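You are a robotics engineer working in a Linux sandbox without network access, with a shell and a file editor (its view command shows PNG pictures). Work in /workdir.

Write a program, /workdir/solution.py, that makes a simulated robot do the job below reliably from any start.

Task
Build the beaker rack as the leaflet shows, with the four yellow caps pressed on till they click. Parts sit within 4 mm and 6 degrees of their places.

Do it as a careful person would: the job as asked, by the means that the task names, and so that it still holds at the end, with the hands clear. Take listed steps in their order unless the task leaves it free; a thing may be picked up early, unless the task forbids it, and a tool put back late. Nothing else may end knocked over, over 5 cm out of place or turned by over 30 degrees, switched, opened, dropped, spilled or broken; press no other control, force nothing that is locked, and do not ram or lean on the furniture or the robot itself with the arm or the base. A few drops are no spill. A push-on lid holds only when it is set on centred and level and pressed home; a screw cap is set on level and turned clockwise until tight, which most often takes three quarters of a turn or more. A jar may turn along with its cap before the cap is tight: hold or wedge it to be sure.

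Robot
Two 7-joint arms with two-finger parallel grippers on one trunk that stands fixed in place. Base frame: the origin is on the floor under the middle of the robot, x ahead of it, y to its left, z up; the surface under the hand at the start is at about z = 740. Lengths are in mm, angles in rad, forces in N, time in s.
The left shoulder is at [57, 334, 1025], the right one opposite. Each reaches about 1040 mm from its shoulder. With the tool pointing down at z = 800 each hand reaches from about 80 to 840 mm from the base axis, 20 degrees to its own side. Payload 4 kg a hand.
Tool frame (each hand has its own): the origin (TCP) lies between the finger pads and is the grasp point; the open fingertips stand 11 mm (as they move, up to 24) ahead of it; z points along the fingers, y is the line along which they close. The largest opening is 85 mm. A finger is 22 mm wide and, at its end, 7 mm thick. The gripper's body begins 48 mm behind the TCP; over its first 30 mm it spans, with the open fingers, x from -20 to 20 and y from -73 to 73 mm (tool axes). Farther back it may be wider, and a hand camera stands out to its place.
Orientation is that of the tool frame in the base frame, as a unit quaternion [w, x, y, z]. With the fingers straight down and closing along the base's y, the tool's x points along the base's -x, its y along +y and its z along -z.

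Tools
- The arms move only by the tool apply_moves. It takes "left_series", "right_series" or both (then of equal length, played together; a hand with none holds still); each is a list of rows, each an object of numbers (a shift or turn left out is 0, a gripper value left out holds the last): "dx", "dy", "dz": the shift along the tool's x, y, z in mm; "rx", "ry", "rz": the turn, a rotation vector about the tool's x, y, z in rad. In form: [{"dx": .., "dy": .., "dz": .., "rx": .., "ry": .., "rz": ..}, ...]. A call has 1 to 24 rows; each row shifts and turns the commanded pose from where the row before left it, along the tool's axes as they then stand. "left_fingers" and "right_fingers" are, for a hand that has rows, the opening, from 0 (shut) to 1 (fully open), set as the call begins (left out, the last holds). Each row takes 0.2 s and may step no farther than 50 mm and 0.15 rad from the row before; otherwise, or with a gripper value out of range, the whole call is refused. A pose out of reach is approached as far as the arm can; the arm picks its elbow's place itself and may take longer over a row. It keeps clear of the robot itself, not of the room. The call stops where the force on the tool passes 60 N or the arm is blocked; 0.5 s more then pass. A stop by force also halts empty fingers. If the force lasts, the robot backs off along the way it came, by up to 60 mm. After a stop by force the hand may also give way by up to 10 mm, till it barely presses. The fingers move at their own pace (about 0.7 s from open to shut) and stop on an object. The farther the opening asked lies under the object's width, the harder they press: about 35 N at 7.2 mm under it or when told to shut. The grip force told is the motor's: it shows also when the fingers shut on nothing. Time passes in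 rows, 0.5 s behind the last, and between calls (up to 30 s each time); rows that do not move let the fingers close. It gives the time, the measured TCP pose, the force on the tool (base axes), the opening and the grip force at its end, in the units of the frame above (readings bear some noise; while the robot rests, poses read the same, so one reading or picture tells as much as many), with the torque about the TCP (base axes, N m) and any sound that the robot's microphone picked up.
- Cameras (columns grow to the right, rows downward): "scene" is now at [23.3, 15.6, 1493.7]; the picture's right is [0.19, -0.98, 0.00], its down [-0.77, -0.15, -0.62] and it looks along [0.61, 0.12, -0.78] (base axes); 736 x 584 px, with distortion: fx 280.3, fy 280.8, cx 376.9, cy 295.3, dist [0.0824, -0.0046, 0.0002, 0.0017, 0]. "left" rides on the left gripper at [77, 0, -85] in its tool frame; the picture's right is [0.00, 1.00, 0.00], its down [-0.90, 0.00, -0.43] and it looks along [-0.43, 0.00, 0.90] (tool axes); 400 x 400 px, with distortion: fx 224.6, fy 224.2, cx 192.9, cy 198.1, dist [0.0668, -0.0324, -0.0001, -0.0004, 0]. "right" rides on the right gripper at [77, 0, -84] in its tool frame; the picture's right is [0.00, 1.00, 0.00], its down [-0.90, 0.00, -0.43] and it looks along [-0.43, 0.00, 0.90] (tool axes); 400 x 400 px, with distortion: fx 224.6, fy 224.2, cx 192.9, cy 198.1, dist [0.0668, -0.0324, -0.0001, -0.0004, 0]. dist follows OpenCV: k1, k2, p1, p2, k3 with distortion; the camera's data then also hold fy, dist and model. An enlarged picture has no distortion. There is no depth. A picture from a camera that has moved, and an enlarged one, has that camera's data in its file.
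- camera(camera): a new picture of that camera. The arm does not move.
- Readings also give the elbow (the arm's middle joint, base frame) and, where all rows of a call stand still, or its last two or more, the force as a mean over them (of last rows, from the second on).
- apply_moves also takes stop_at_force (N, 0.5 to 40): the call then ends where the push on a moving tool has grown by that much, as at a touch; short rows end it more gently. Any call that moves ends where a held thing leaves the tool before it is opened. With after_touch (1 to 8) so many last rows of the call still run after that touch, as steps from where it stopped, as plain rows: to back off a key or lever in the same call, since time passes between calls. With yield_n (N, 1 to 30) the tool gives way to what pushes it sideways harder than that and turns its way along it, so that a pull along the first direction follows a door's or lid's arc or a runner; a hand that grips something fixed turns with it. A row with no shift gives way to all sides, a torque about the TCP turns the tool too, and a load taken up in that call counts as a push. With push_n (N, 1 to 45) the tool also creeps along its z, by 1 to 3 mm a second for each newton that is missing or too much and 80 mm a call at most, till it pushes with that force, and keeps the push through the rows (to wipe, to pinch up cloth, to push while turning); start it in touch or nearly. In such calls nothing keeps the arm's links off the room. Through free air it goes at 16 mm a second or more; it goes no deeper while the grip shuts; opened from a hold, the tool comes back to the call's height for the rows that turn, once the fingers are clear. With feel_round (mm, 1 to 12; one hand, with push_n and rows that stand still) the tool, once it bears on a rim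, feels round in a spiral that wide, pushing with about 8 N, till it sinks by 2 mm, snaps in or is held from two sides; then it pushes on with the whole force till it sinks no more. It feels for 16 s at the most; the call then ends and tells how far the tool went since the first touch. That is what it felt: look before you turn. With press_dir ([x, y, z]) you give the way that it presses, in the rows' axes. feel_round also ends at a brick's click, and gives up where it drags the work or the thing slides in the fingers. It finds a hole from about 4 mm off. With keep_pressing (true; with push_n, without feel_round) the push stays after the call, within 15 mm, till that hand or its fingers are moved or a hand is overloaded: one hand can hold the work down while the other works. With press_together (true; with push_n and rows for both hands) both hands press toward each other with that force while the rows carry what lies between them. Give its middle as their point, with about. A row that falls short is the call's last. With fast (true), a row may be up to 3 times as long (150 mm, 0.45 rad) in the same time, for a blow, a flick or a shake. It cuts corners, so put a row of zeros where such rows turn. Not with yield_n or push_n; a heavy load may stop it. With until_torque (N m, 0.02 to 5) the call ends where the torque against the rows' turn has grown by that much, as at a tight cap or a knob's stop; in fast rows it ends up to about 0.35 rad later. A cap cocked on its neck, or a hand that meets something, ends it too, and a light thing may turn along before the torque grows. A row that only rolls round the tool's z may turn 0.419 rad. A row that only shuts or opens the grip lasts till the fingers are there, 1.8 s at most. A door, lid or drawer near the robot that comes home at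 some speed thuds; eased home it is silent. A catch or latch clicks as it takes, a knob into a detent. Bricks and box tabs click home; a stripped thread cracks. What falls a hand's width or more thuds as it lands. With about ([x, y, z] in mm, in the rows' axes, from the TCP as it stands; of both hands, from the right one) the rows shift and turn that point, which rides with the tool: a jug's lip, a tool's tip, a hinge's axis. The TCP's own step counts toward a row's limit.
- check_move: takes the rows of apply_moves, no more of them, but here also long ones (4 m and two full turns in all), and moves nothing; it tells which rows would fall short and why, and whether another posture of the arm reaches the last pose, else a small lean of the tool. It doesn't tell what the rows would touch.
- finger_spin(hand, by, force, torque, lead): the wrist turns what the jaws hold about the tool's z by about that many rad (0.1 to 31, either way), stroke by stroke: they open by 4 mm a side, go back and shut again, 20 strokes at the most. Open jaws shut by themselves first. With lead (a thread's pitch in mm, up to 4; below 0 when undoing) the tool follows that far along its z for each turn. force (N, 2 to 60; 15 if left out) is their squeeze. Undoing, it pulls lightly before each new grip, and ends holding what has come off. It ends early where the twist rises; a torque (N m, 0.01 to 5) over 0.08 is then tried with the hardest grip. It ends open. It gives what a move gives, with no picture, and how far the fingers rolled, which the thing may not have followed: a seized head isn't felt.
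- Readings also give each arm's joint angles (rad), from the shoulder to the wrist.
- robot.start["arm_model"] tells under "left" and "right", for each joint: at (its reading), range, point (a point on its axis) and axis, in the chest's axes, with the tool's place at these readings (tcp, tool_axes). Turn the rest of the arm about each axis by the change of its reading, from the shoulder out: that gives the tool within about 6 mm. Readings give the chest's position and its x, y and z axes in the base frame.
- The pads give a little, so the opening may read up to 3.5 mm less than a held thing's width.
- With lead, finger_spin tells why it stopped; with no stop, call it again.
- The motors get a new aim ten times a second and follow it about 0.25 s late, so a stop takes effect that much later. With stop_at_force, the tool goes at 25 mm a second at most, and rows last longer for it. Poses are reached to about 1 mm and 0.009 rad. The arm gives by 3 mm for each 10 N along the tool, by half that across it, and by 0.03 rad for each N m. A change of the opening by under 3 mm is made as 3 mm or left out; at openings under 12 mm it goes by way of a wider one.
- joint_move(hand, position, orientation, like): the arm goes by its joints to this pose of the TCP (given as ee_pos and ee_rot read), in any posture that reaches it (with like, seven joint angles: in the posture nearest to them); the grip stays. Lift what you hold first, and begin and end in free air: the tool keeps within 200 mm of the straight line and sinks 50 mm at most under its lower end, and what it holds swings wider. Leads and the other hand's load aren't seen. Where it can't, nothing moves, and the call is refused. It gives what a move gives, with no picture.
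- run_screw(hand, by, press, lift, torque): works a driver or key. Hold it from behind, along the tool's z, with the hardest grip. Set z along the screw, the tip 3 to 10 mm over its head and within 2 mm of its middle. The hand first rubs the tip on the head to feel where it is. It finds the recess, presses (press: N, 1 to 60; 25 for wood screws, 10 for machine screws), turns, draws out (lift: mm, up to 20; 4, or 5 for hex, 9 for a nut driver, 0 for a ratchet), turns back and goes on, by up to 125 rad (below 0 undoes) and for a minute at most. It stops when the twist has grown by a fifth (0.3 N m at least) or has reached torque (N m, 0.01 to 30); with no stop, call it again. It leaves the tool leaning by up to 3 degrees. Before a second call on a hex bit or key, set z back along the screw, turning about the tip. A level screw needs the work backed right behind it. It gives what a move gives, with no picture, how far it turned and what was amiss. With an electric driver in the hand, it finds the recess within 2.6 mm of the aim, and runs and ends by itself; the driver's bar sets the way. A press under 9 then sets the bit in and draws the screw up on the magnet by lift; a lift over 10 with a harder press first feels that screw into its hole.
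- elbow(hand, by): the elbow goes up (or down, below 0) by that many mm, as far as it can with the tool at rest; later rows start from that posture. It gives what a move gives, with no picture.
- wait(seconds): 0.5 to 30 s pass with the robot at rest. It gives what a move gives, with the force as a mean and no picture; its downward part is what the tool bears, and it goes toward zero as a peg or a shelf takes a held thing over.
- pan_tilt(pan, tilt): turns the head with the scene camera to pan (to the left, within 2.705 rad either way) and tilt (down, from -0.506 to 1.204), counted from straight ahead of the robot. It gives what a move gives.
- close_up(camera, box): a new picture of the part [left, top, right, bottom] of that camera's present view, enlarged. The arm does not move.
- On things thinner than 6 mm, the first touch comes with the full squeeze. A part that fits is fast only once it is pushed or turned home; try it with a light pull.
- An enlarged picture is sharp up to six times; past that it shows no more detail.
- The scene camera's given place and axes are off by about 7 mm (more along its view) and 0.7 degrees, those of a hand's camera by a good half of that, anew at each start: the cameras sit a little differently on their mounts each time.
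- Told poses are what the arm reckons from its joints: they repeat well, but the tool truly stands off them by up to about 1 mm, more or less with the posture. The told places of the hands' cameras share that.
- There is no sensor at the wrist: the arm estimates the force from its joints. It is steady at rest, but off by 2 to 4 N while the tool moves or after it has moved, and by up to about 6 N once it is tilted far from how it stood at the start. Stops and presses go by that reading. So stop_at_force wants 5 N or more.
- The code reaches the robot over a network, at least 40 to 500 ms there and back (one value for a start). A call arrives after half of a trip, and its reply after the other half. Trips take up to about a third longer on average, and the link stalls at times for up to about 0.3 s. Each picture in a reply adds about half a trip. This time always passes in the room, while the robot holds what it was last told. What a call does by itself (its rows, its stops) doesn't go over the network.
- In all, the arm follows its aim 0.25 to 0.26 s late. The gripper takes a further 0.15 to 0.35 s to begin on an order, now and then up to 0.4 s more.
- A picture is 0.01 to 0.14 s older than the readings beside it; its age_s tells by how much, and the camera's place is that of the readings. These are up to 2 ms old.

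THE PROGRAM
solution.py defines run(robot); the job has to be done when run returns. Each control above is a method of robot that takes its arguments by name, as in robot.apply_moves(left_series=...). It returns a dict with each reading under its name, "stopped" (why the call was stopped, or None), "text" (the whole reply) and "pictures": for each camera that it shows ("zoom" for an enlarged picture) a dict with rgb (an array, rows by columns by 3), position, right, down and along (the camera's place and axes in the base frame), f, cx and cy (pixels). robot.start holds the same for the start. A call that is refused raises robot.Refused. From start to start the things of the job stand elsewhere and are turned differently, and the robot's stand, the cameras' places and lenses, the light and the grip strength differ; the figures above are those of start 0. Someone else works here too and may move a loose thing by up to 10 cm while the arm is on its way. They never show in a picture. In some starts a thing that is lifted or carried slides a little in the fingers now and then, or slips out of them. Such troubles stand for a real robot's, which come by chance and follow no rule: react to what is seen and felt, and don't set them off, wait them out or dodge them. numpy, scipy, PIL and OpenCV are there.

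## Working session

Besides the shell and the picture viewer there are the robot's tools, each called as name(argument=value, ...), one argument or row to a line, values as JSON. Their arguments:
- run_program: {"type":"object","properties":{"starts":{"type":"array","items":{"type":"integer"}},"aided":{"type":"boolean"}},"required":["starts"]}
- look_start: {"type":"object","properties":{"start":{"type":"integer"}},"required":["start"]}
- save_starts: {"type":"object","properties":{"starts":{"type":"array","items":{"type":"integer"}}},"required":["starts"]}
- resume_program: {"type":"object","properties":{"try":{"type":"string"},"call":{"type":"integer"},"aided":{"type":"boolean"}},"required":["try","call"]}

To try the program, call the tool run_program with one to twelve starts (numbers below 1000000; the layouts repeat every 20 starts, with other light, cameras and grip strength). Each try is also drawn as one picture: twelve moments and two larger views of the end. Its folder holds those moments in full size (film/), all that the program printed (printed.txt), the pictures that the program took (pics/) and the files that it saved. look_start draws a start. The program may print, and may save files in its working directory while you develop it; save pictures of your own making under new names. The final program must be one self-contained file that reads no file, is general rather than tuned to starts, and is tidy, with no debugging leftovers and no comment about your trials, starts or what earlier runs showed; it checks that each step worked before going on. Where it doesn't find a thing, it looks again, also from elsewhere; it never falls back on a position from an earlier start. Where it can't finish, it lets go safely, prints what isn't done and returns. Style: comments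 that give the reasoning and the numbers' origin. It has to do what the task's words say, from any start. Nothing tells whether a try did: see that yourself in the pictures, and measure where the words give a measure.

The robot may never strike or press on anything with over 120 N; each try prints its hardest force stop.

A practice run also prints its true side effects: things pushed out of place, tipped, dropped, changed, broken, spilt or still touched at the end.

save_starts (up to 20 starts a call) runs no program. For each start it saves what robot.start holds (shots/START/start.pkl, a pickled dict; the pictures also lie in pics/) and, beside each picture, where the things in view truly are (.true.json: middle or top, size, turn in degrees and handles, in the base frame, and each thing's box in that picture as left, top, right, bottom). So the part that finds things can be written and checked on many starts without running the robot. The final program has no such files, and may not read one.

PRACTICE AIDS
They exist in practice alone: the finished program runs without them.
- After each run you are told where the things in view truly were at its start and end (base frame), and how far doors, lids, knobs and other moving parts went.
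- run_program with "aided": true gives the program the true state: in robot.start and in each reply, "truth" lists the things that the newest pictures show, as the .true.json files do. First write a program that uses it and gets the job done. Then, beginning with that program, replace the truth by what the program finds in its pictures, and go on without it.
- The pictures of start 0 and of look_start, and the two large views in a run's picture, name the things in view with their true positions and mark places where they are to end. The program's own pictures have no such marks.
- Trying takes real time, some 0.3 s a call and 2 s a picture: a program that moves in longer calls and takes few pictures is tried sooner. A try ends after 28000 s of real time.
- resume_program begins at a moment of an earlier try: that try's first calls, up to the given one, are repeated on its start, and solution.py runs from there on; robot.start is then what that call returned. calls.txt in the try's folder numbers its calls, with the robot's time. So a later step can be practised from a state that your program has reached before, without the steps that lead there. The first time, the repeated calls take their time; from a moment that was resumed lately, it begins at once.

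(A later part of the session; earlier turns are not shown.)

```bash
cd /workdir/dev && cat src/c_arm.py src/d_parts.py
```

```text
# ----------------------------------------------------------------------------------------- arms

class Trouble(Exception):
    """A step did not go as planned, so the part has to be looked for and taken anew."""


class Link:
    """The robot's controls. A refusal is a trouble like any other; sounds are kept, since one may come a call late."""

    def __init__(self, robot):
        self.robot, self.start, self.heard = robot, robot.start, ''

    def call(self, control, **arguments):
        try:
            reply = getattr(self.robot, control)(**arguments)
        except self.robot.Refused as refusal:
            raise Trouble(f'refused: {refusal}') from refusal
        self.heard += str(reply.get('heard', ''))
        return reply


def tool(position, yaw, pitch=0.0):
    """Fingers down, the camera's side towards `yaw`; a positive pitch tips the fingers that way."""
    return pose(position, yaw * UP) @ pose(turn=(np.pi, 0, 0)) @ pose(turn=(0, pitch, 0))


def lean(T):
    """The rotation vector that takes straight down to the tool's z."""
    axis = np.array([T[1, 2], -T[0, 2], 0])
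    return unit(axis) * np.arctan2(norm(axis), -T[2, 2])


def way_out(T):
    """The steepest way up along which open pads slide off what lies between them."""
    return unit(UP - T[2, 1] * T[:3, 1])


def backed_off(T, by):
    return pose(by * way_out(T)) @ T


class Arm:
    # From the robot's arm model: upper arm, forearm, and the wrist's distance behind the TCP.
    UPPER, FORE, WRIST = 421.0, 314.0, 309.5

    def __init__(self, link, side):
        self.link, self.side, self.sign = link, side, 1 if side == 'left' else -1
        start = link.start
        self.shoulder = start['chest position'] + np.dot(start['arm_model'][side]['point'][1], start['chest axes'])
        self.read(start)
        self.aim = self.pose
        self.failed = []        # tool poses that were tried in vain
        self.lens = inv(self.pose) @ camera_pose(start['pictures'][side])

    def read(self, reply):
        w, x, y, z = reply[self.side + '_ee_rot']
        self.pose = pose(reply[self.side + '_ee_pos'], Rotation.from_quat([x, y, z, w]).as_rotvec())
        self.force, self.opening = np.array(reply[self.side + '_force']), reply[self.side + '_opening']
        self.elbow, self.joints = np.array(reply[self.side + '_elbow']), np.array(reply[self.side + '_joint angles'])
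        return reply

    @property
    def hand(self):
        return Body(hand_shape(round(self.opening)), self.pose)

    @property
    def bodies(self):
        """The hand, and the two limbs, which often stand in the scene camera's way."""
        chain = np.array([self.shoulder, self.elbow, carry(self.pose, -self.WRIST * UP)])
        return [self.hand] + [Body(LIMB, pose((a + b) / 2, np.pi * unit(unit(b - a) + UP))) for a, b in zip(chain, chain[1:])]

    def yaw(self, T):
        """The camera side's azimuth once the lean is taken out, unwrapped about the middle of the last joint's range."""
        x, y, _ = T[:3, 1] - T[2, 1] / (1 - T[2, 2] + 1e-9) * (UP - T[:3, 2])
        return wrap(np.arctan2(x, -y), -0.5 * self.sign)

    def bearing(self, point):
        return np.arctan2(*(point - self.shoulder)[1::-1])

    def strain(self, T):
        """A cost that grows as a tool pose nears the arm's limits; 5 or more means that it won't do."""
        line = T[:3, 3] - self.WRIST * T[:3, 2] - self.shoulder
        span = norm(line)
        # The elbow stands above the line from shoulder to wrist; the wrist bends 2.04 rad at most.
        sag = np.arccos(np.clip((span ** 2 + self.FORE ** 2 - self.UPPER ** 2) / (2 * span * self.FORE), -1, 1))
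        forearm = np.cos(sag) * unit(line) - np.sin(sag) * unit(UP - line[2] * line / span ** 2)
        bend, tilt = np.arccos(np.clip(forearm @ T[:3, 2], -1, 1)), np.arccos(np.clip(-T[2, 2], -1, 1))
        twist = abs(self.yaw(T) - np.arctan2(line[1], line[0]) + 0.2 * self.sign)
        limits = ((span, 685, 728), (-span, -300, -255), (bend, 1.6, 1.92), (twist, 2.2, 2.85), (tilt, 0.85, 1.25))
        tries = sum(norm((T - bad)[:2, 3]) < 15 and abs(T - bad)[:3, :3].max() < 0.2 for bad in self.failed)
        return 0.05 * twist + 1.5 * tries + sum(5 * max(0, (x - easy) / (most - easy)) ** 2 for x, easy, most in limits)

    def between(self, A, B, step):
        """Poses from A to B. The yaw goes the way that keeps the last joint in range, not the shortest."""
        a, b = (np.r_[T[:3, 3], lean(T), self.yaw(T)] for T in (A, B))
        count = int(max(norm((b - a)[:3]) / step, (norm((b - a)[3:6]) + abs(b - a)[6]) / 0.14)) + 1     # rows turn 0.15 at most
        return [pose(v[:3], v[3:6]) @ tool((0, 0, 0), v[6]) for v in np.linspace(a, b, count + 1)[1:]]

    def move(self, *goals, step=40.0, opening=None, **options):
        """Goes through the goals in straight lines; returns whether a touch has ended the move."""
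        path = [self.aim]
        for goal in goals:
            path += self.between(path[-1], goal, step)
        rows = [dict(zip(('dx', 'dy', 'dz', 'rx', 'ry', 'rz'), map(float, six(inv(a) @ b)))) for a, b in zip(path, path[1:])]
        if opening is not None:
            options[self.side + '_fingers'] = opening / 85
        for first in range(0, len(rows), 24):
            reply = self.read(self.link.call('apply_moves', **{self.side + '_series': rows[first:first + 24]}, **options))
            stopped, short = reply['stopped'], any('out of reach' in key for key in reply)
            if stopped or short:
                self.aim = self.pose
                if stopped and 'left the tool' in stopped:
                    raise Trouble('it has slipped out')
                if short or 'stop_at_force' not in options:
                    self.failed.append(goals[-1])
                    raise Trouble(stopped or 'out of reach')
                return True
        # Rows are relative, so errors would add up: while nothing pushes, the aim leans to the reading.
        self.aim = path[-1] @ pose(*np.split(six(inv(path[-1]) @ self.pose) * (0.5 if norm(self.force) < 4 else 0), 2))
        return False

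    def grip(self, opening):
        self.read(self.link.call('apply_moves', **{self.side + '_series': [{'dx': 0.0}], self.side + '_fingers': opening / 85}))

    def unwind(self):
        """Goes by its joints to a pose high beside the work, in which each is far from its ends."""
        home = tool((450, 430 * self.sign, 1030), 0)
        x, y, z, w = map(float, Rotation.from_matrix(home[:3, :3]).as_quat())
        self.read(self.link.call('joint_move', hand=self.side, position=home[:3, 3].tolist(), orientation=[w, x, y, z],
                                 like=[0, 0.2, 0, 1.8, 0, 1.1, 0]))
        self.aim = self.pose

    def sighting(self, target, yaw, pitch, distance):
        """The tool pose from which the camera sees a point 0.2 rad above its axis, clear of the fingers."""
        T = tool((0, 0, 0), yaw, pitch)
        camera = T @ self.lens
        sight = np.cos(0.2) * camera[:3, 2] - np.sin(0.2) * camera[:3, 1]
        return pose(target - distance * sight - camera[:3, 3]) @ T

    def vantage(self, target, swing, pitch, distance):
        """A sighting swung aside from the arm's own direction, as far as the arm's reach allows."""
        options = [(abs(more) - share, self.sighting(target, self.bearing(target) + share * swing, pitch + more, distance))
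                   for share in (1, 0.8, 0.6, 0.4) for more in np.arange(-0.45, 0.5, 0.15)]
        return min(options, key=lambda option: option[0] + self.strain(option[1]))[1]


# ------------------------------------------------------------------------------ parts and grasps

Grasp = namedtuple('Grasp', 'pose width opening cost')      # the tool's pose in the part's frame
Kind = namedtuple('Kind', 'name shape colour turns lead_in grasps')
Plan = namedtuple('Plan', 'cost arm grasp pick place')


def grasp(point, yaw, pitch, bite, width, opening, cost=0.0, turned=np.eye(4)):
    """A grasp whose fingertips reach `bite` past a point. A slight pitch is best: the camera then looks down."""
    T = pose(point) @ turned @ tool((0, 0, 0), yaw, pitch) @ pose((bite - fingertip(width)) * UP)
    return Grasp(T, width, opening, cost + abs(pitch - 0.25))


def bite_for(depth, pitch):
    """The bite at which a pitched pad's lower corner, which has a 4 mm chamfer, goes just so deep."""
    c, s = abs(np.cos(pitch)), abs(np.sin(pitch))
    return (depth - 11 * s + 4 * min(c, s)) / c


PITCHES = (0.25, 0.15, 0.35, 0.05, 0.45, -0.1, 0.55, -0.25, 0.65)
# A post or cap that lies on its side is taken at 45 degrees, and stands once the hand has swung to
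# the other 45 degrees. One that stands on its head needs two such swings.
SWINGS = np.radians([45, -45, 60, -60, 90, -90, 135, -135])

# Dividers go by their faces, in the middle if they may; a blue one half a cell aside, since the
# fingers have to fit between the grey ones.
FACE_GRASPS = [grasp((x, 0, 10), 0, p, 12, 4, 18, abs(x) / 100)
               for x in PITCH * np.array([0, 0.5, -0.5, 1.5, -1.5]) for p in PITCHES]
# One that has fallen flat goes by its long edges, far enough aside to leave room for the other hand.
EDGE_GRASPS = [grasp((x, 0, 0), 0, p, bite, 56, opening, 2 * abs(p) + abs(x) / 100 - bite / 20 - opening / 100, pose(turn=(roll, 0, 0)))
               for x in (30, -30, 85, -85) for roll in (np.pi / 2, -np.pi / 2) for p in (0, 0.2, -0.2)
               for bite in (9, 5, 1.5) for opening in (70, 62)]
POST_GRASPS = ([grasp((0, 0, -4), 0, p, 12, 18, 36) for p in PITCHES]
               + [grasp((0, 0, z), 0, p, 3.5, 18, 18 + room, 0.8 - room / 100) for p in SWINGS for z in (-6, 8, -20) for room in (16, 6)]
               + [grasp((0, 0, z), 0, p, 4, width, width + room, 1.4 - room / 100) for p in (0, 0.4, -0.4, *SWINGS)
                  for z, width in ((26, 10), (38, 10), (-39, 12)) for room in (14, 6)])
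# Caps and the frame are taken as deep as they may be: the pads end 2 to 3 mm above their undersides.
CAP_GRASPS = [grasp((0, 0, 0), 0, p, bite, 22, opening, 1 - opening / 50) for opening in (40, 32, 27)
              for p, bite in [(p, bite_for(6.5, p)) for p in PITCHES] + [(p, 3.5) for p in SWINGS]]
FINGERTIPS = grasp((0, 0, 0), 0, 0, 0, 0, 0)       # shut, to press on a point
FRAME_GRASPS = [grasp(wall, yaw + turn, p, bite_for(7.5, p), 10, 30, p) for wall, yaw in (((0, 115, 0), 0), ((115, 0, 0), np.pi / 2))
                for turn in (0, np.pi) for p in (0.15, 0.05, 0.3, -0.1)]

# `turns` is how many turns about its upright a part may be set in by; `lead_in` is how far above its
# seat it first meets the ribs, the grey dividers, the hole's rim or the pins' tips.
GREY_DIVIDER = Kind('grey divider', GREY, 'pale grey', 2, 35, FACE_GRASPS)
BLUE_DIVIDER = Kind('blue divider', BLUE, 'blue', 2, 56, FACE_GRASPS)
CORNER_POST = Kind('post', POST, 'grey', 24, 20, POST_GRASPS)
TOP_FRAME = Kind('top frame', FRAME, 'beige', 2, 32, FRAME_GRASPS)
POST_CAP = Kind('cap', CAP, 'yellow', 24, 11, CAP_GRASPS)


class Part(Body):
    """A piece of the kit: where it is believed to be, and its seat in the base's frame."""

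    def __init__(self, kind, where, seat):
        super().__init__(kind.shape, where, kind.colour)
        self.kind, self.seat = kind, seat
        self.on_tray = self.taken_from = where
        self.known, self.seated = True, False
        self.symmetries = pose(turn=np.arange(kind.turns)[:, None] * 2 * np.pi / kind.turns * UP)

    def nearest(self, T):
        """Of the poses that look the same as T, the one nearest to the part's present turn."""
        if self.shape.is_round:
            return spun(T, self.pose[:3, 0])
        return max(T @ self.symmetries, key=lambda same: same[:3, 0] @ self.pose[:3, 0])


def clearance(hand, bodies):
    """The least gap between a hand and the table or any of these bodies; the first overlap ends the search."""
    points = carry(hand.pose, hand.shape.points)
    gap = points[:, 2].min() - TABLE
    for body in bodies:
        if gap < 0:
            break
        near = points[norm(points - body.pose[:3, 3], axis=1) < body.shape.radius + 5]
        if len(near):
            theirs = carry(body.pose, body.shape.points)
            gap = min(gap, body.distance(near).min(), hand.distance(theirs).min())
    return gap


def height_map(bodies):
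    """A function that gives the height of the highest thing within 16 mm of each point."""
    def cells(points):
        return np.clip((points[:, :2] + [0, 1000]) / 4, 0, 499).round().astype(np.int32)

    heights = np.full((500, 500), TABLE, np.float32)
    for solid in sorted((carry(b.pose, s) for b in bodies for s in b.shape.solids), key=lambda s: s[:, 2].max()):
        cv2.fillConvexPoly(heights, cv2.convexHull(cells(solid)), float(solid[:, 2].max()))
    heights = cv2.dilate(heights, np.ones((9, 9), np.uint8))
    return lambda points: heights[tuple(cells(points).T[::-1])]
```

```bash
cd /workdir/dev && sed -n 1,290p src/e_job.py
```

```text
# -------------------------------------------------------------------------------------- the job

SEEN = 0.33     # a right fit has 0.45 or more of its edges borne out, a wrong one mostly under 0.25


def on_table(T):
    return pose((*T[:2, 3], TABLE + 20), np.arctan2(T[1, 0], T[0, 0]) * UP)


def held_guess(where, hand):
    """A held part may have slid and turned between the pads, but hardly across them."""
    return Guess(where, (4, 1, 5, 0.015, 0.06, 0.012), hand)


def strewn_level(centre, reach, count=60000):
    """Random upright poses about a point, turned by up to 45 degrees."""
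    return pose(centre + RNG.uniform(-1, 1, (count, 3)) * [*reach, 0], RNG.uniform(-0.8, 0.8, (count, 1)) * UP)


def strewn(shape, centre, reach, count=120000):
    """Random poses about a point: standing, lying or leaning, a little above the table."""
    tilt = np.where(RNG.random(count) < 0.5, RNG.choice([0, 0.5, 0.5, 1], count), RNG.random(count)) * np.pi
    slope = RNG.normal(0, 0.12, count)
    turn = Rotation.from_euler('ZYX', np.c_[RNG.uniform(-np.pi, np.pi, count), slope, tilt])
    poses = pose(centre + RNG.normal(0, reach / 2, (count, 3)), turn.as_rotvec())
    poses[:, 2, 3] = TABLE + RNG.exponential(22, count) - shape.lowest(poses) + poses[:, 2, 3]
    return poses


class Workplace:
    """The two arms, the three cameras, and what is known of the things on the table."""
    GAP = 20.0      # kept under a moving hand or part: a slide in the fingers may take up 15 mm of it

    def __init__(self, robot):
        self.link = Link(robot)
        self.arms = [Arm(self.link, 'right'), Arm(self.link, 'left')]
        self.mounts = {camera: np.eye(4) for camera in ('scene', 'left', 'right')}
        self.gains = {camera: np.ones(3) for camera in self.mounts}
        self.base, self.leaflet, self.trays, self.fittings, self.parts = None, None, [], [], []
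        self.held = {}      # for each hand that holds something: the part and its pose in the tool frame

    def other(self, arm):
        return self.arms[1 - self.arms.index(arm)]

    def things(self, but=None):
        return [body for body in [self.base, self.leaflet, *self.trays, *self.fittings, *self.parts] if body not in (but, None)]

    def safe_level(self, arm, poses, opening):
        """The least height of the TCP at which the hand and its load clear everything at all of these poses."""
        points = hand_shape(round(opening)).points[::4]
        part, in_hand = self.held.get(arm, (None, None))
        if part:
            points = np.vstack([points, carry(in_hand, part.shape.points)])
        height = height_map(self.things(but=part))
        return max(T[2, 3] + (height(carry(T, points)) - carry(T, points)[:, 2]).max() + self.GAP for T in poses)

    def travel(self, arm, goal, opening=None):
        """Up, across and down, no higher than is needed."""
        part, in_hand = self.held.get(arm, (None, None))
        level = self.safe_level(arm, [arm.aim] + arm.between(arm.aim, goal, 25), arm.opening if opening is None else opening)
        stops = [raised(T, level - T[2, 3]) for T in (arm.aim, goal) if level > T[2, 3] + 1]
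        try:
            arm.move(*stops, goal, goal, step=30 if part else 45, opening=opening)
        finally:
            if part:
                part.pose = arm.pose @ in_hand

    def stand_by(self, arm, *coming):
        """The idle hand waits on its own side with its camera on the rack; farther out if the other hand comes there."""
        T = arm.sighting(self.base.pose[:3, 3] + 40 * UP, arm.sign * np.pi / 2, -0.7, 450)
        if any(arm.sign * (each - self.base.pose)[1, 3] > 150 for each in (self.other(arm).aim, *coming)):
            T = pose((-150, 220 * arm.sign, 0)) @ T
        if abs(T - arm.aim).max() > 10:
            self.travel(arm, T, opening=85)

    def approach(self, arm, goal, opening=None):
        """Travels once the other hand is out of the way."""
        if self.base and self.other(arm) not in self.held:
            self.stand_by(self.other(arm), goal)
        self.travel(arm, goal, opening)

    def look(self, arm, centre, radius):
        """A picture by a hand's camera (or the scene's, for None), enlarged to a ball about a point."""
        name = arm.side if arm else 'scene'
        lens = self.link.start['pictures'][name]
        camera = (arm.pose @ arm.lens if arm else camera_pose(lens)) @ self.mounts[name]
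        x, y, depth = carry(inv(camera), centre)
        slope = np.array([x, y]) / depth
        middle = [lens['cx'], lens['cy']] + lens['f'] * slope * (1 + lens['dist'][0] * slope @ slope)
        size = np.array(lens['rgb'].shape[1::-1])
        half = size * np.clip(lens['f'] * radius / depth / size.min(), 1 / 12, 1 / 2)   # sharp up to six times
        middle = np.clip(middle, half, size - half)
        reply = self.link.call('close_up', camera=name, box=[int(round(v)) for v in (*(middle - half), *(middle + half))])
        return View(reply['pictures']['zoom'], self.mounts[name], self.gains[name], [b for a in self.arms for b in a.bodies])

    def look_from(self, arm, centre, radius, swing, pitch, distance):
        T = arm.vantage(centre, swing, pitch, distance)
        self.approach(arm, raised(T, max(0, self.safe_level(arm, [T], 85) + 20 - T[2, 3])), opening=85)
        return self.look(arm, centre, radius)

    def find_base(self):
        """The base's rough pose, by the scene camera or, failing that, by the hands' cameras."""
        for arm, y in ((None, 0), (self.arms[0], -120), (self.arms[1], 120)):
            centre = np.array([500, y, TABLE])
            view = self.look_from(arm, centre, 420, 0, 0.7, 480) if arm else self.look(None, centre, 420)
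            if arm:
                arm.unwind()
            where, quality = seek_base(view)
            if quality > SEEN:
                return where
        raise Trouble('the base was not found')

    def calibrate(self):
        """Works out how the cameras truly sit, from the base as seen from three sides by each hand."""
        rough = self.find_base()
        self.base, self.leaflet = Body(BASE, rough, 'beige'), Body(LEAFLET, pose((*rough[:2, 3], TABLE)))
        centre = rough[:3, 3] + 20 * UP
        views = {self.look(None, centre, 190): 'scene'}
        for arm in self.arms:
            for swing, pitch in ((-1.4, 0.35), (0, 0.7), (1.4, 0.35)):
                views[self.look_from(arm, centre, 200, swing * arm.sign, pitch, 340)] = arm.side
            self.stand_by(arm)

        def unpack(x):
            return (pose((x[0], x[1], TABLE + 20), x[2] * UP),
                    {name: pose(m[:3], m[3:]) for name, m in zip(self.mounts, x[3:].reshape(3, 6))})

        def misfit(x, sights):
            base, mounts = unpack(x)
            for view, name in views.items():
                view.camera = view.told @ mounts[name]
            return np.concatenate([x[3:] / np.tile([5, 5, 8, 0.01, 0.01, 0.01], 3)]     # the mounts' stated errors
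                                  + [(view.project(carry(base, marks)) - seen).ravel() for view, seen in sights.items()])

        def refit(view, near):
            axes = pose(near[:3, 3], six(view.camera)[3:])      # one picture tells least about the distance
            return fit(BASE, 'beige', Guess(near, (3, 3, 9, 0.015, 0.015, 0.01), axes), [view], [])

        # The later rounds put right a view in which the first has settled on the wrong edges.
        marks, x = box((-120, 120), (-120, 120), (-15, 20)), np.r_[six(rough)[[0, 1, 5]], np.zeros(18)]
        fits = {view: refit(view, seek_base(view)[0]) for view in views}
        for _ in range(4):
            sights = {view: view.project(carry(T, marks)) for view, (T, quality) in fits.items()
                      if quality > SEEN and apart(BASE, T, rough) < 60}
            x = least_squares(misfit, x, args=(sights,), x_scale='jac', loss='soft_l1').x
            self.base.pose, self.mounts = unpack(x)
            fits = {view: refit(view, self.base.pose) for view in views}
            if all(quality > SEEN + 0.15 and apart(BASE, T, self.base.pose) < 4 for T, quality in fits.values()):
                break
        else:
            raise Trouble('the cameras disagree about the base')
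        # The bars of the base's floor are its palest part; they serve as a colour card.
        floor = carry(self.base.pose, box(np.arange(-80, 80, 2), np.arange(-80, 80, 2), (-15,)))
        for name, view in dict(zip(views.values(), views)).items():
            self.gains[name] *= BASE_COLOUR / np.percentile(sample(view.rgb, view.project(floor)[None])[0], 85, axis=0)

    def survey(self):
        """Finds the two trays by the frame and the blue dividers, and lists the parts in the leaflet's order."""
        centre = self.base.pose[:3, 3] * [1, 1, 0] + TABLE * UP
        views = [self.look(None, centre, 420)]

        def find_level(shape, colour, height):
            for arm in (*self.arms, None):
                where, quality = seek(shape, colour, strewn_level(centre + height * UP, (250, 550)), LEVEL, views, [self.base])
                if quality > SEEN:
                    return where
                if arm:
                    views.append(self.look_from(arm, centre + [0, 290 * arm.sign, 0], 300, 0, 0.6, 400))
                    self.stand_by(arm)
            raise Trouble(f'the {colour} parts were not found')

        frame, rows = find_level(FRAME, 'beige', 14), find_level(BLUE_TRIO, 'blue', 32) @ pose((0, -CLIP_ROWS[4], 0))
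        self.trays = [Body(FRAME_TRAY, raised(frame, -14), 'grey'), Body(DIVIDER_TRAY, raised(rows, -32), 'grey')]
        self.fittings = [Body(shape, tray.pose, 'grey') for shape, tray in zip((COLLARS, CLIPS), self.trays)]
        # In the leaflet the blue dividers run away from the reader. The seats' heights over the base's
        # middle follow from its floor (5 mm) and the posts' shoulders.
        slots = (PITCH, 0, -PITCH)
        self.parts = (
            [Part(GREY_DIVIDER, rows @ pose((0, y, 0)), pose((x, 0, 13), np.pi / 2 * UP)) for y, x in zip(CLIP_ROWS[:3], slots)]
            + [Part(BLUE_DIVIDER, rows @ pose((0, y, 0)), pose((0, slot, 13))) for y, slot in zip(CLIP_ROWS[3:], slots)]
            + [Part(CORNER_POST, frame @ pose((35, y, 38.5)), pose(c + 48.5 * UP)) for y, c in zip(TRAY_ROWS, CORNERS)]
            + [Part(TOP_FRAME, frame, pose(75 * UP))]
            + [Part(POST_CAP, frame @ pose((-35, y, -1.5)), pose(c + 94.5 * UP)) for y, c in zip(TRAY_ROWS, CORNERS)])

    def seat(self, part):
        return part.nearest(self.base.pose @ part.seat)

    def follow_base(self, views):
        """Updates where the base and the parts in it are: it is loose, and may have been pushed or moved."""
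        rack = [part for part in self.parts if part.seated] + [self.base]
        others = self.things(but=self.base)
        where, quality = fit(BASE, 'beige', level_guess(self.base.pose, 5, 0.025), views, others)
        if quality < SEEN + 0.1:
            others = [body for body in others if body not in rack]
            views = [self.look(arm, self.base.pose[:3, 3], 300) for arm in (None, *self.arms)]
            found = seek(BASE, 'beige', strewn_level(self.base.pose[:3, 3], (120, 120)), LEVEL, views, others)
            where, quality = max((where, quality), found, key=lambda option: option[1])
            if quality < SEEN:
                raise Trouble('the base is out of sight')
        shift = on_table(where) @ inv(self.base.pose)
        for body in rack:
            body.pose = shift @ body.pose

    def views_of_rack(self, arm, part):
        """Pictures of a part at the rack by all three cameras, brought to agree on where the base is.

        The arms know their places to a millimetre or so only, which is half of what the parts allow.
        Returns the views, and the correction that was needed for this arm's.
        """
        self.stand_by(self.other(arm))
        centre, radius = part.pose[:3, 3] - 20 * UP, max(part.shape.radius + 45, 100)
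        views = [self.look(None, self.base.pose[:3, 3] + 40 * UP, 175)]
        views += [self.look(looker, centre, radius) for looker in (self.other(arm), arm)]
        self.follow_base(views)
        guess = Guess(self.base.pose, (1.5, 1.5, 1, 0.003, 0.003, 0.006))
        for view in views:
            seen, quality = fit(BASE, 'beige', guess, [view], self.things(but=self.base))
            correction = self.base.pose @ inv(seen) if quality > SEEN and apart(BASE, seen, guess.pose) < 4 else np.eye(4)
            view.camera = correction @ view.camera
        return views, correction

    def find(self, part):
        """Looks for a part that may lie in any way: first near where it was last, then farther out."""
        others, last = self.things(but=part), part.pose[:3, 3]

        def search(point, reach, distance, sides, hints):
            centre, radius = np.r_[point[:2], TABLE + 30], reach + part.shape.radius
            arm = self.arms[int(centre[1] > self.base.pose[1, 3])]
            views = [self.look_from(arm, centre, radius, swing, pitch, distance) for swing, pitch in sides]
            self.stand_by(arm)
            views.append(self.look(None, centre, radius))
            seeds = strewn(part.shape, centre, reach)
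            seeds = seeds[abs(seeds[:, 0, 3] - self.base.pose[0, 3]) < 270]     # from the table's edge to the leaflet
            T, _ = seek(part.shape, part.colour, seeds, ANYHOW, views, others, (self.seat(part), part.taken_from, *hints))
            views = [view.without(others) for view in views]
            # Upside down, each part has nearly the same outline; only a close fit tells the two apart.
            return max((fit(part.shape, part.colour, Guess(T @ flip, np.r_[2, 2, 4, 2 / part.shape.levers]), views, others)
                        for flip in (np.eye(4), part.shape.flip)), key=lambda option: option[1])

        for reach in (110, 220, 400):
            T, quality = search(last, reach, 260 + reach / 2, ((-1.3, -0.1), (1.3, -0.1)), ())
            if quality > 0.6 * SEEN:
                T, quality = search(T[:3, 3], 40, 200 + part.shape.radius / 2, ((1.5, -0.35), (0, 0.6), (-1.5, -0.35)), (T,))
            if quality > SEEN:
                part.pose = T
                return
        raise Trouble('it was not found')


class Job(Workplace):
    ATTEMPTS = 8
    TABLE_EDGE = 230.0      # the table reaches at least 250 mm from the base's middle towards the robot


    def best_pose(self, arm, poses, grasp, bodies, part=None):
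        """The cheapest of these tool poses, for the arm's reach and the room about the fingers."""
        def ease(T):
            return max(arm.strain(T), arm.strain(raised(T, max(75, 930 - T[2, 3]))))    # also at the height of travel

        best = (np.inf, None)
        for cost, T in sorted(((ease(T), T) for T in poses), key=lambda option: option[0]):
            if cost >= min(best[0], 5):
                break
            gap = clearance(Body(hand_shape(grasp.opening), T), bodies + [part] * bool(part))
            if gap > 0:
                gap = min(gap, clearance(Body(hand_shape(grasp.width), T), bodies))
            cost += 0.1 * max(0, 4 - gap) + (5 if gap < 0.3 else 0)
            if cost < best[0]:
                best = (cost, T)
        return best

    def plan(self, part, grasps, goals, arms):
        """The arm and grasp that suit both the part as it lies and one of these poses for it; None if none do."""
        best = Plan(5, None, None, None, None)
        options = [(g.cost + 0.003 * max(0, arm.sign * (self.base.pose - part.pose)[1, 3]), arm, g) for arm in arms for g in grasps]
        least = min(option[0] for option in options)
        goals = np.concatenate([goal @ part.symmetries for goal in goals])
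        for cost, arm, g in sorted(((cost - least, arm, g) for cost, arm, g in options), key=lambda option: option[0]):
            if cost >= best.cost:
                break
            bodies = self.things(but=part)
            pick_cost, pick = self.best_pose(arm, part.pose @ part.symmetries @ g.pose, g,
                                             bodies + [giver.hand for giver in self.held], part)
            if cost + pick_cost < best.cost:
                place_cost, place = self.best_pose(arm, goals @ g.pose, g, bodies)
                if cost + pick_cost + place_cost < best.cost:
                    best = Plan(cost + pick_cost + place_cost, arm, g, pick, place)
        return best if best.arm else None
```

```bash
cd /workdir/dev && sed -n 291,540p src/e_job.py; cat src/z_hooks.py
```

```text
    def take(self, part, plan):
        """Grips the part, after a last look from just above it, since it may have been moved meanwhile."""
        arm, giver = plan.arm, self.other(plan.arm)
        self.approach(arm, backed_off(plan.pick, 75), opening=plan.grasp.opening)
        views = [self.look(arm, part.pose[:3, 3], part.shape.radius + 40)]
        guess = level_guess(part.pose, 4, 0.025)
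        if giver in self.held:
            views.append(self.look(giver, part.pose[:3, 3], part.shape.radius + 40))
            guess = held_guess(part.pose, giver.pose)
        where, quality = fit(part.shape, part.colour, guess, views, self.things(but=part))
        if quality < SEEN:
            raise Trouble('it is not where it was')
        pick, part.pose = where @ inv(part.pose) @ plan.pick, where
        arm.move(backed_off(pick, 40))
        if arm.move(pick, step=5, stop_at_force=10):
            if norm((arm.pose - pick)[:3, 3]) > 4:
                arm.failed.append(pick)
                raise Trouble('something is in the way of the fingers')
            # The fingertips advance as they close, and must not dig into what they have touched.
            arm.move(backed_off(arm.pose, 0.5 + fingertip(plan.grasp.width) - fingertip(plan.grasp.opening)))
        arm.grip(0)
        if abs(arm.opening - plan.grasp.width) > min(3.5, plan.grasp.width / 2):
            arm.failed.append(pick)
            raise Trouble('the fingers missed it')
        self.held[arm] = (part, inv(pick) @ part.pose)
        if self.held.pop(giver, None):
            giver.grip(85)
            giver.move(giver.aim @ pose(-70 * UP))
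            self.stand_by(giver)
        else:
            part.taken_from = part.pose
            arm.move(backed_off(arm.aim, 20), step=10)

    def let_go(self, arm, opening):
        self.held.pop(arm, None)
        arm.grip(opening)
        arm.move(backed_off(arm.aim, 20), backed_off(arm.aim, 70), step=20)

    def set_down(self, arm, place):
        """Lowers the held part towards a tool pose till it touches, and lets go."""
        part, in_hand = self.held[arm]
        self.approach(arm, raised(place, 40))
        arm.move(raised(place, -5), step=3, stop_at_force=8)
        part.pose = arm.pose @ in_hand
        self.let_go(arm, min(85, arm.opening + 12))

    def insert(self, part, plan):
        """Lines the held part up over its seat by sight, lowers it till it touches, and lets go."""
        arm, above = plan.arm, part.kind.lead_in + self.GAP
        self.approach(arm, raised(plan.place, above))
        forces = [8, 10, 14]        # the force reading wanders by 4 N; a harder push would only shove the base
        for _ in range(7):
            views, correction = self.views_of_rack(arm, part)
            guess = held_guess(correction @ arm.pose @ self.held[arm][1], correction @ arm.pose)
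            where, quality = fit(part.shape, part.colour, guess, views, self.things(but=part))
            if quality < SEEN:
                raise Trouble('it is not seen in the hand')
            part.pose, self.held[arm] = where, (part, inv(correction @ arm.pose) @ where)
            seat = self.seat(part)
            hover = raised(seat, above) @ inv(where) @ arm.aim
            if apart(part.shape, where, raised(seat, above)) > 5:
                self.travel(arm, hover)     # a large correction is checked by another look
                continue
            floor = (seat @ inv(where) @ arm.pose)[2, 3]
            arm.move(hover, raised(hover, 6 - self.GAP), step=10)
            arm.move(raised(hover, -above - 4), step=3, stop_at_force=forces.pop(0))
            if arm.pose[2, 3] - floor < 2.5:
                part.pose = seat
                self.let_go(arm, plan.grasp.opening)
                return
            arm.move(hover, hover, step=15)
            if not forces:
                break
        raise Trouble('it does not go in')

    def check(self, arm, part):
        """Looks whether the part sits; the task allows 4 mm."""
        views, _ = self.views_of_rack(arm, part)
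        guess = Guess(self.seat(part), np.r_[2, 2, 3, 1.5 / part.shape.levers])
        part.pose, quality = fit(part.shape, part.colour, guess, views, self.things(but=part))
        if quality < SEEN or apart(part.shape, part.pose, guess.pose) > 3.5:
            raise Trouble('it does not sit')
        part.known = part.seated = True

    def click(self, cap):
        """Presses a cap home with the shut fingertips: between the pads it would slide before it clicks."""
        top = cap.pose[:3, 3] + 8.5 * UP
        options = [(arm, tool(top, arm.bearing(top), pitch) @ pose((7 * (pitch > 0), 0, -fingertip(0))))
                   for arm in self.arms for pitch in (0, 0.15, 0.3, 0.45)]
        arm, press = min(options, key=lambda o: o[0].strain(raised(o[1], 30)) + 3 * norm(o[1][:2, 2])
                         + norm(o[0].aim[:3, 3] - top) / 1000)
        for depth, force in ((17, 30), (25, 40), (33, 40)):     # the arm gives by 3 mm or more for each 10 N
            if 'snap' in self.link.heard:
                return
            self.approach(arm, raised(press, 40), opening=0)
            arm.move(raised(press, 6), step=15)
            arm.move(raised(press, -depth), step=1.5, stop_at_force=force)
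            arm.move(raised(press, 40), step=15)
        if 'snap' not in self.link.heard:
            raise Trouble('it does not click')

    def hand_over(self, part):
        """A divider that lies flat is taken by its edges and held out, at 45 degrees, to the other hand."""
        plans = [self.plan(part, EDGE_GRASPS, [pose((450, y, 890), yaw * UP) @ pose(turn=(arm.sign * np.pi / 4, 0, 0))
                                               for y in (-80, 0, 80) for yaw in (-0.3, 0, 0.3)], [arm]) for arm in self.arms]
        if any(plans):
            plan = min(filter(None, plans), key=lambda option: option.cost)
            self.take(part, plan)
            self.travel(plan.arm, plan.place)
            plan = self.plan(part, FACE_GRASPS, [self.seat(part)], [self.other(plan.arm)])
            if not plan:
                raise Trouble('the other hand cannot take it')
            return plan

    def lay_aside(self, part):
        """Moves a part that no grasp takes straight to its seat to where one does; returns whether it could.

        Posts and caps go to the free strip of table before the base, the others back to their tray.
        """
        goals = [part.on_tray]
        if part.shape.is_round:
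            turns = [pose(turn=k * np.pi / 4 * UP) @ pose(turn=(np.pi / 2, 0, 0)) for k in range(8)]
            goals, easy = [], [g for g in part.kind.grasps if g.cost < 1.7]
            for y, turn in product((-70, 70), turns + [np.eye(4)] * (part.kind is POST_CAP)):
                there = copy(part)
                there.pose = self.base.pose @ pose((-180, y, -20 - part.shape.lowest(turn))) @ turn
                if self.plan(there, easy, [self.seat(part)], self.arms):
                    goals.append(there.pose)
        plan = goals and self.plan(part, part.kind.grasps, goals, self.arms)
        if plan:
            self.take(part, plan)
            self.set_down(plan.arm, plan.place)
        return bool(plan)

    def ways_to_drag(self, part):
        """The shifts by which a part can slide, those that gain the most room first."""
        # No tray may be taken along: its rim counts as a wall, and it is neared by 20 mm at the most.
        walls = [Body(body.shape, raised(body.pose, 3 * (body in self.fittings)))
                 for body in self.things(but=part) if body not in self.trays]
        points = carry(part.pose, part.shape.points)
        under = [np.r_[part.pose[:2, 3], TABLE + 2]]
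        barred = [unit((tray.pose - part.pose)[:3, 3]) for tray in self.trays if 0 < tray.distance(under)[0] < 60]

        def gaps(shift):
            return np.min([wall.distance(points + shift) for wall in walls], axis=0)

        options, tightest = [], min(gaps(0).min(), 1) - 1.5
        for angle in np.radians(np.arange(0, 360, 15)):
            for length in (5, 10, 15, *range(20, 130, 10)):
                shift = self.base.pose[:3, :2] @ [np.cos(angle), np.sin(angle)] * length
                room = gaps(shift)
                over_edge = (points + shift)[:, 0].min() < self.base.pose[0, 3] - self.TABLE_EDGE
                if room.min() < tightest or over_edge or any(shift @ way > 20 for way in barred):
                    break
                options.append((np.minimum(room, 30).mean() - length / 100, shift))
        return [shift for _, shift in sorted(options, key=lambda option: -option[0])]

    def drag(self, part):
        """Draws a part that lies too tight for any grasp into the open, with the shut fingertips pressed on it."""
        middles = sorted((solid.mean(axis=0) for solid in part.shape.solids), key=norm)[:3]
        columns = [carry(part.pose, middle) + np.arange(60)[:, None] * UP / 2 for middle in middles]
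        tops = [column[(part.distance(column) > 0).argmax()] for column in columns]
        for shift, top, arm in product(self.ways_to_drag(part)[:12], tops, self.arms):
            swept = [Body(body.shape, pose(-share * shift) @ body.pose) for body in self.things(but=part) for share in (0, 0.5, 1)]
            poses = [tool(top, yaw, pitch) @ pose(-fingertip(0) * UP) for yaw in np.arange(12) * np.pi / 6 for pitch in (0, 0.5, -0.5)]
            cost, press = self.best_pose(arm, poses, FINGERTIPS, swept)
            if cost < 3:
                self.approach(arm, raised(press, 40), opening=0)
                arm.move(raised(press, -8), step=3, stop_at_force=6)
                press = raised(arm.pose, -2)        # the arm gives by 2 mm under some 7 N
                arm.move(press, pose(shift) @ press, step=4, stop_at_force=20)
                arm.move(raised(arm.aim, 40))
                part.pose = pose(shift) @ part.pose
                return
        raise Trouble('there is no way to take it')

    def install(self, part):
        """Brings a part from wherever it is into its seat."""
        for _ in range(4):      # a part on its head is laid down, stood up and only then set in
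            part.seated = False
            if not part.known:
                self.find(part)
            part.known = False      # till it is seen in its seat
            arm = self.arms[0]
            if apart(part.shape, part.pose, self.seat(part)) > 3:
                plan = self.plan(part, part.kind.grasps, [self.seat(part)], self.arms)
                if not plan and part.kind.grasps is FACE_GRASPS:
                    plan = self.hand_over(part)
                if not plan:
                    if not self.lay_aside(part):
                        self.drag(part)
                    continue
                arm, self.link.heard = plan.arm, ''
                self.take(part, plan)
                self.insert(part, plan)
            self.check(arm, part)
            if part.kind is POST_CAP:
                self.click(part)
            return
        raise Trouble('it does not come to lie well')

    def clear_hands(self):
        """After a trouble: puts back what is still held, and takes both hands up and aside."""
        for arm in sorted(self.arms, key=lambda each: each in self.held):
            with suppress(Trouble):
                if arm in self.held:
                    arm.grip(0)
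                    part, in_hand = self.held[arm]
                    if arm.opening > 2:
                        places = np.concatenate([T @ part.symmetries @ inv(in_hand) for T in (part.on_tray, part.taken_from)])
                        self.set_down(arm, min(places, key=arm.strain))
            with suppress(Trouble):
                if arm in self.held or arm.aim[2, 3] < 900:
                    self.let_go(arm, min(85, arm.opening + 12))
            with suppress(Trouble):
                if arm.aim[2, 3] < 960:     # a move by the joints may sink 50 mm, and the rack is 863 high
                    arm.move(raised(arm.aim, 960 - arm.aim[2, 3]))
            with suppress(Trouble):
                arm.unwind()

    def persist(self, name, step, *arguments):
        """Tries a step till it works, and clears the hands after each trouble."""
        for _ in range(self.ATTEMPTS):
            try:
                step(*arguments)
                return True
            except Trouble as trouble:
                print(f'{name}: {trouble}')
                self.clear_hands()
        return False

    def build(self):
        self.clear_hands()
        if not (self.persist('base', self.calibrate) and self.persist('trays', self.survey)):
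            print('Not done: the kit was not found, so nothing is built.')
            return
        left_out = []
        for part in self.parts:
            # No step of the leaflet is begun while an earlier one is unfinished.
            if any(other.kind is not part.kind for other in left_out) or not self.persist(part.kind.name, self.install, part):
                left_out.append(part)
        self.clear_hands()
        print('Not done: ' + ', '.join(part.kind.name for part in left_out) if left_out else 'The rack is built.')


def run(robot):
    Job(robot).build()


# ======================================================================== development hooks
import pickle, time, traceback, builtins, os
np.set_printoptions(suppress=True, precision=1, linewidth=200)
STATE = dict(n=0, t=0, truth=None, t0=time.time(), fits=0)
def log(*a): open('log.txt', 'a').write('%6.1f %5.0f ' % (STATE['t'], time.time() - STATE['t0']) + ' '.join(map(str, a)) + '\n')
def print(*a): log('PRINT', *a)
NAMES = {id(BASE): 'BASE', id(FRAME): 'FRAME', id(GREY): 'GREY', id(BLUE): 'BLUE', id(POST): 'POST', id(CAP): 'CAP', id(BLUE_TRIO): 'BLUE_TRIO',
         id(LEAFLET): 'LEAFLET', id(FRAME_TRAY): 'FRAME_TRAY', id(DIVIDER_TRAY): 'DIVIDER_TRAY', id(CLIPS): 'CLIPS', id(COLLARS): 'COLLARS'}
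TN = dict(BASE='rack base', FRAME='top frame', GREY='lower divider', BLUE='upper divider', POST='corner post', CAP='post cap', BLUE_TRIO='upper divider')
def desc(T): s = six(T); return '%.1f %.1f %.1f | %.1f %.1f %.1f' % (*s[:3], *np.degrees(s[3:]))
def versus(name, T):
    c = [x for x in STATE['truth'] or [] if x['name'] == TN[name]]
    if not c: return ''
    x = min(c, key=lambda x: norm(T[:3, 3] - x['centre']))
    return 'ERR %s yaw %.1f tilt %.1f/%s' % (T[:3, 3] - x['centre'], wrap(np.degrees(np.arctan2(T[1, 0], T[0, 0])) - x['yaw'], 0, 90) * (name not in 'POST CAP'), np.degrees(np.arccos(np.clip(T[2, 2], -1, 1))), x['tilt'])
class Spy:
    def __init__(s, r): s.r = r; s.start = r.start; s.Refused = r.Refused; STATE['truth'] = r.start.get('truth')
    def __getattr__(s, name):
        def call(**kw):
            o = getattr(s.r, name)(**kw); STATE['n'] += 1; STATE['t'] = o.get('time_s', STATE['t'])
            if o.get('truth'): STATE['truth'] = o['truth']
            extra = {k: str(v)[:90] for k, v in o.items() if k not in s.start and k != 'truth' and 'allow' not in k and 'mean' not in k and name != 'close_up' and 'stopped' not in k}
            if name != 'close_up' and (o['stopped'] or extra or 'stop_at_force' in kw):
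                side = 'left' if 'left_series' in kw or kw.get('hand') == 'left' else 'right'
                log('  call', STATE['n'], side, o.get(side + '_ee_pos'), 'F', o.get(side + '_force'), o.get(side + '_opening'), (o['stopped'] or '')[:80], extra or '')
            for side in ('left', 'right'):
                if side + '_series' in kw: open('joints.txt', 'a').write('%d %s %s %s\n' % (STATE['n'], side, ' '.join('%.2f' % x for x in o[side + '_joint angles']), o[side + '_ee_pos']))
            return o
        return call
_vinit = View.__init__
def vinit(self, picture, mount, gains, bodies):
    _vinit(self, picture, mount, gains, bodies); self.no = STATE['n']
    d = {k: v for k, v in picture.items() if k != 'rgb'}; d['png'] = cv2.imencode('.png', picture['rgb'])[1]
    d['gains'] = gains.copy(); d['limbs'] = [b.pose for b in bodies if b.shape is LIMB]; d['hands'] = [(a.pose, round(a.opening)) for a in STATE['job'].arms]; d['mount'] = mount; d['truth'] = STATE['truth']
    pickle.dump(d, open('v%03d.pkl' % self.no, 'wb'))
View.__init__ = vinit
def record(kind, shape, views, others, args, res, t):
    name = NAMES[id(shape)]; STATE['fits'] += 1
    pickle.dump(dict(no=STATE['fits'], kind=kind, shape=name, views=[(v.no, v.camera) for v in views], others=[(NAMES[id(b.shape)], b.pose, b.colour) for b in others],
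                     args=args, res=res, truth=STATE['truth'], where=traceback.extract_stack()[-3].name), open('fits.pkl', 'ab'))
    log(' #%d' % STATE['fits'], kind, name, [v.no for v in views], 'q %.2f' % res[1], desc(res[0]), versus(name, res[0]), '%.1fs' % (time.time() - t))
_fit, _seek, _seek_base = fit, seek, seek_base
def fit(shape, colour, guess, views, others):
    t = time.time(); r = _fit(shape, colour, guess, views, others); record('fit', shape, views, others, (colour, guess.pose, guess.spread, guess.pose @ guess.pivot), r, t); return r
def seek(shape, colour, seeds, spread, views, others, hints=()):
    t = time.time(); r = _seek(shape, colour, seeds, spread, views, others, hints); record('seek', shape, views, others, (colour, seeds[:, :3, 3].mean(0), seeds[:, 0, 3].std(), spread, hints), r, t); return r
def seek_base(view):
    t = time.time(); r = _seek_base(view); record('seek_base', BASE, [view], [], (), r, t); return r
def traced(name):
    f = getattr(Job, name)
    def g(self, *a, **k):
        t = time.time(); part = next((x for x in a if isinstance(x, Part)), None)
        if name != 'plan': log(name.upper(), part and part.kind.name, part and self.parts.index(part), 'call', STATE['n'])
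        r = f(self, *a, **k)
        if name == 'plan' and part in self.parts: log('PLAN', r and ('%.2f' % r.cost, r.arm.side, r.grasp[1:3], 'pick', r.pick[:3, 3], 'yaw %.0f' % np.degrees(r.arm.yaw(r.pick)), (100 * r.pick[:3, 2]).round(), 'place yaw %.0f' % np.degrees(r.arm.yaw(r.place)), (100 * r.place[:3, 2]).round()), '%.1fs' % (time.time() - t))
        if name == 'calibrate': log('MOUNTS', {k: desc(v) for k, v in self.mounts.items()}, [(100 * g).round() for g in self.gains.values()], versus('BASE', self.base.pose))
        return r
    setattr(Job, name, g)
for _n in ('calibrate', 'plan', 'take', 'insert', 'check', 'find', 'click', 'hand_over', 'lay_aside', 'drag', 'set_down', 'clear_hands'):
    if hasattr(Job, _n): traced(_n)
_jinit = Job.__init__
def jinit(self, robot): STATE['job'] = self; _jinit(self, robot)
Job.__init__ = jinit
_run = run
def run(robot):
    try: _run(Spy(robot))
    except Exception: log(traceback.format_exc()); builtins.print(traceback.format_exc()[-120:])
    log('END calls', STATE['n'])
    for x in STATE['truth'] or []: log('  ', x['name'], x['centre'], x['yaw'], x['tilt'])
```

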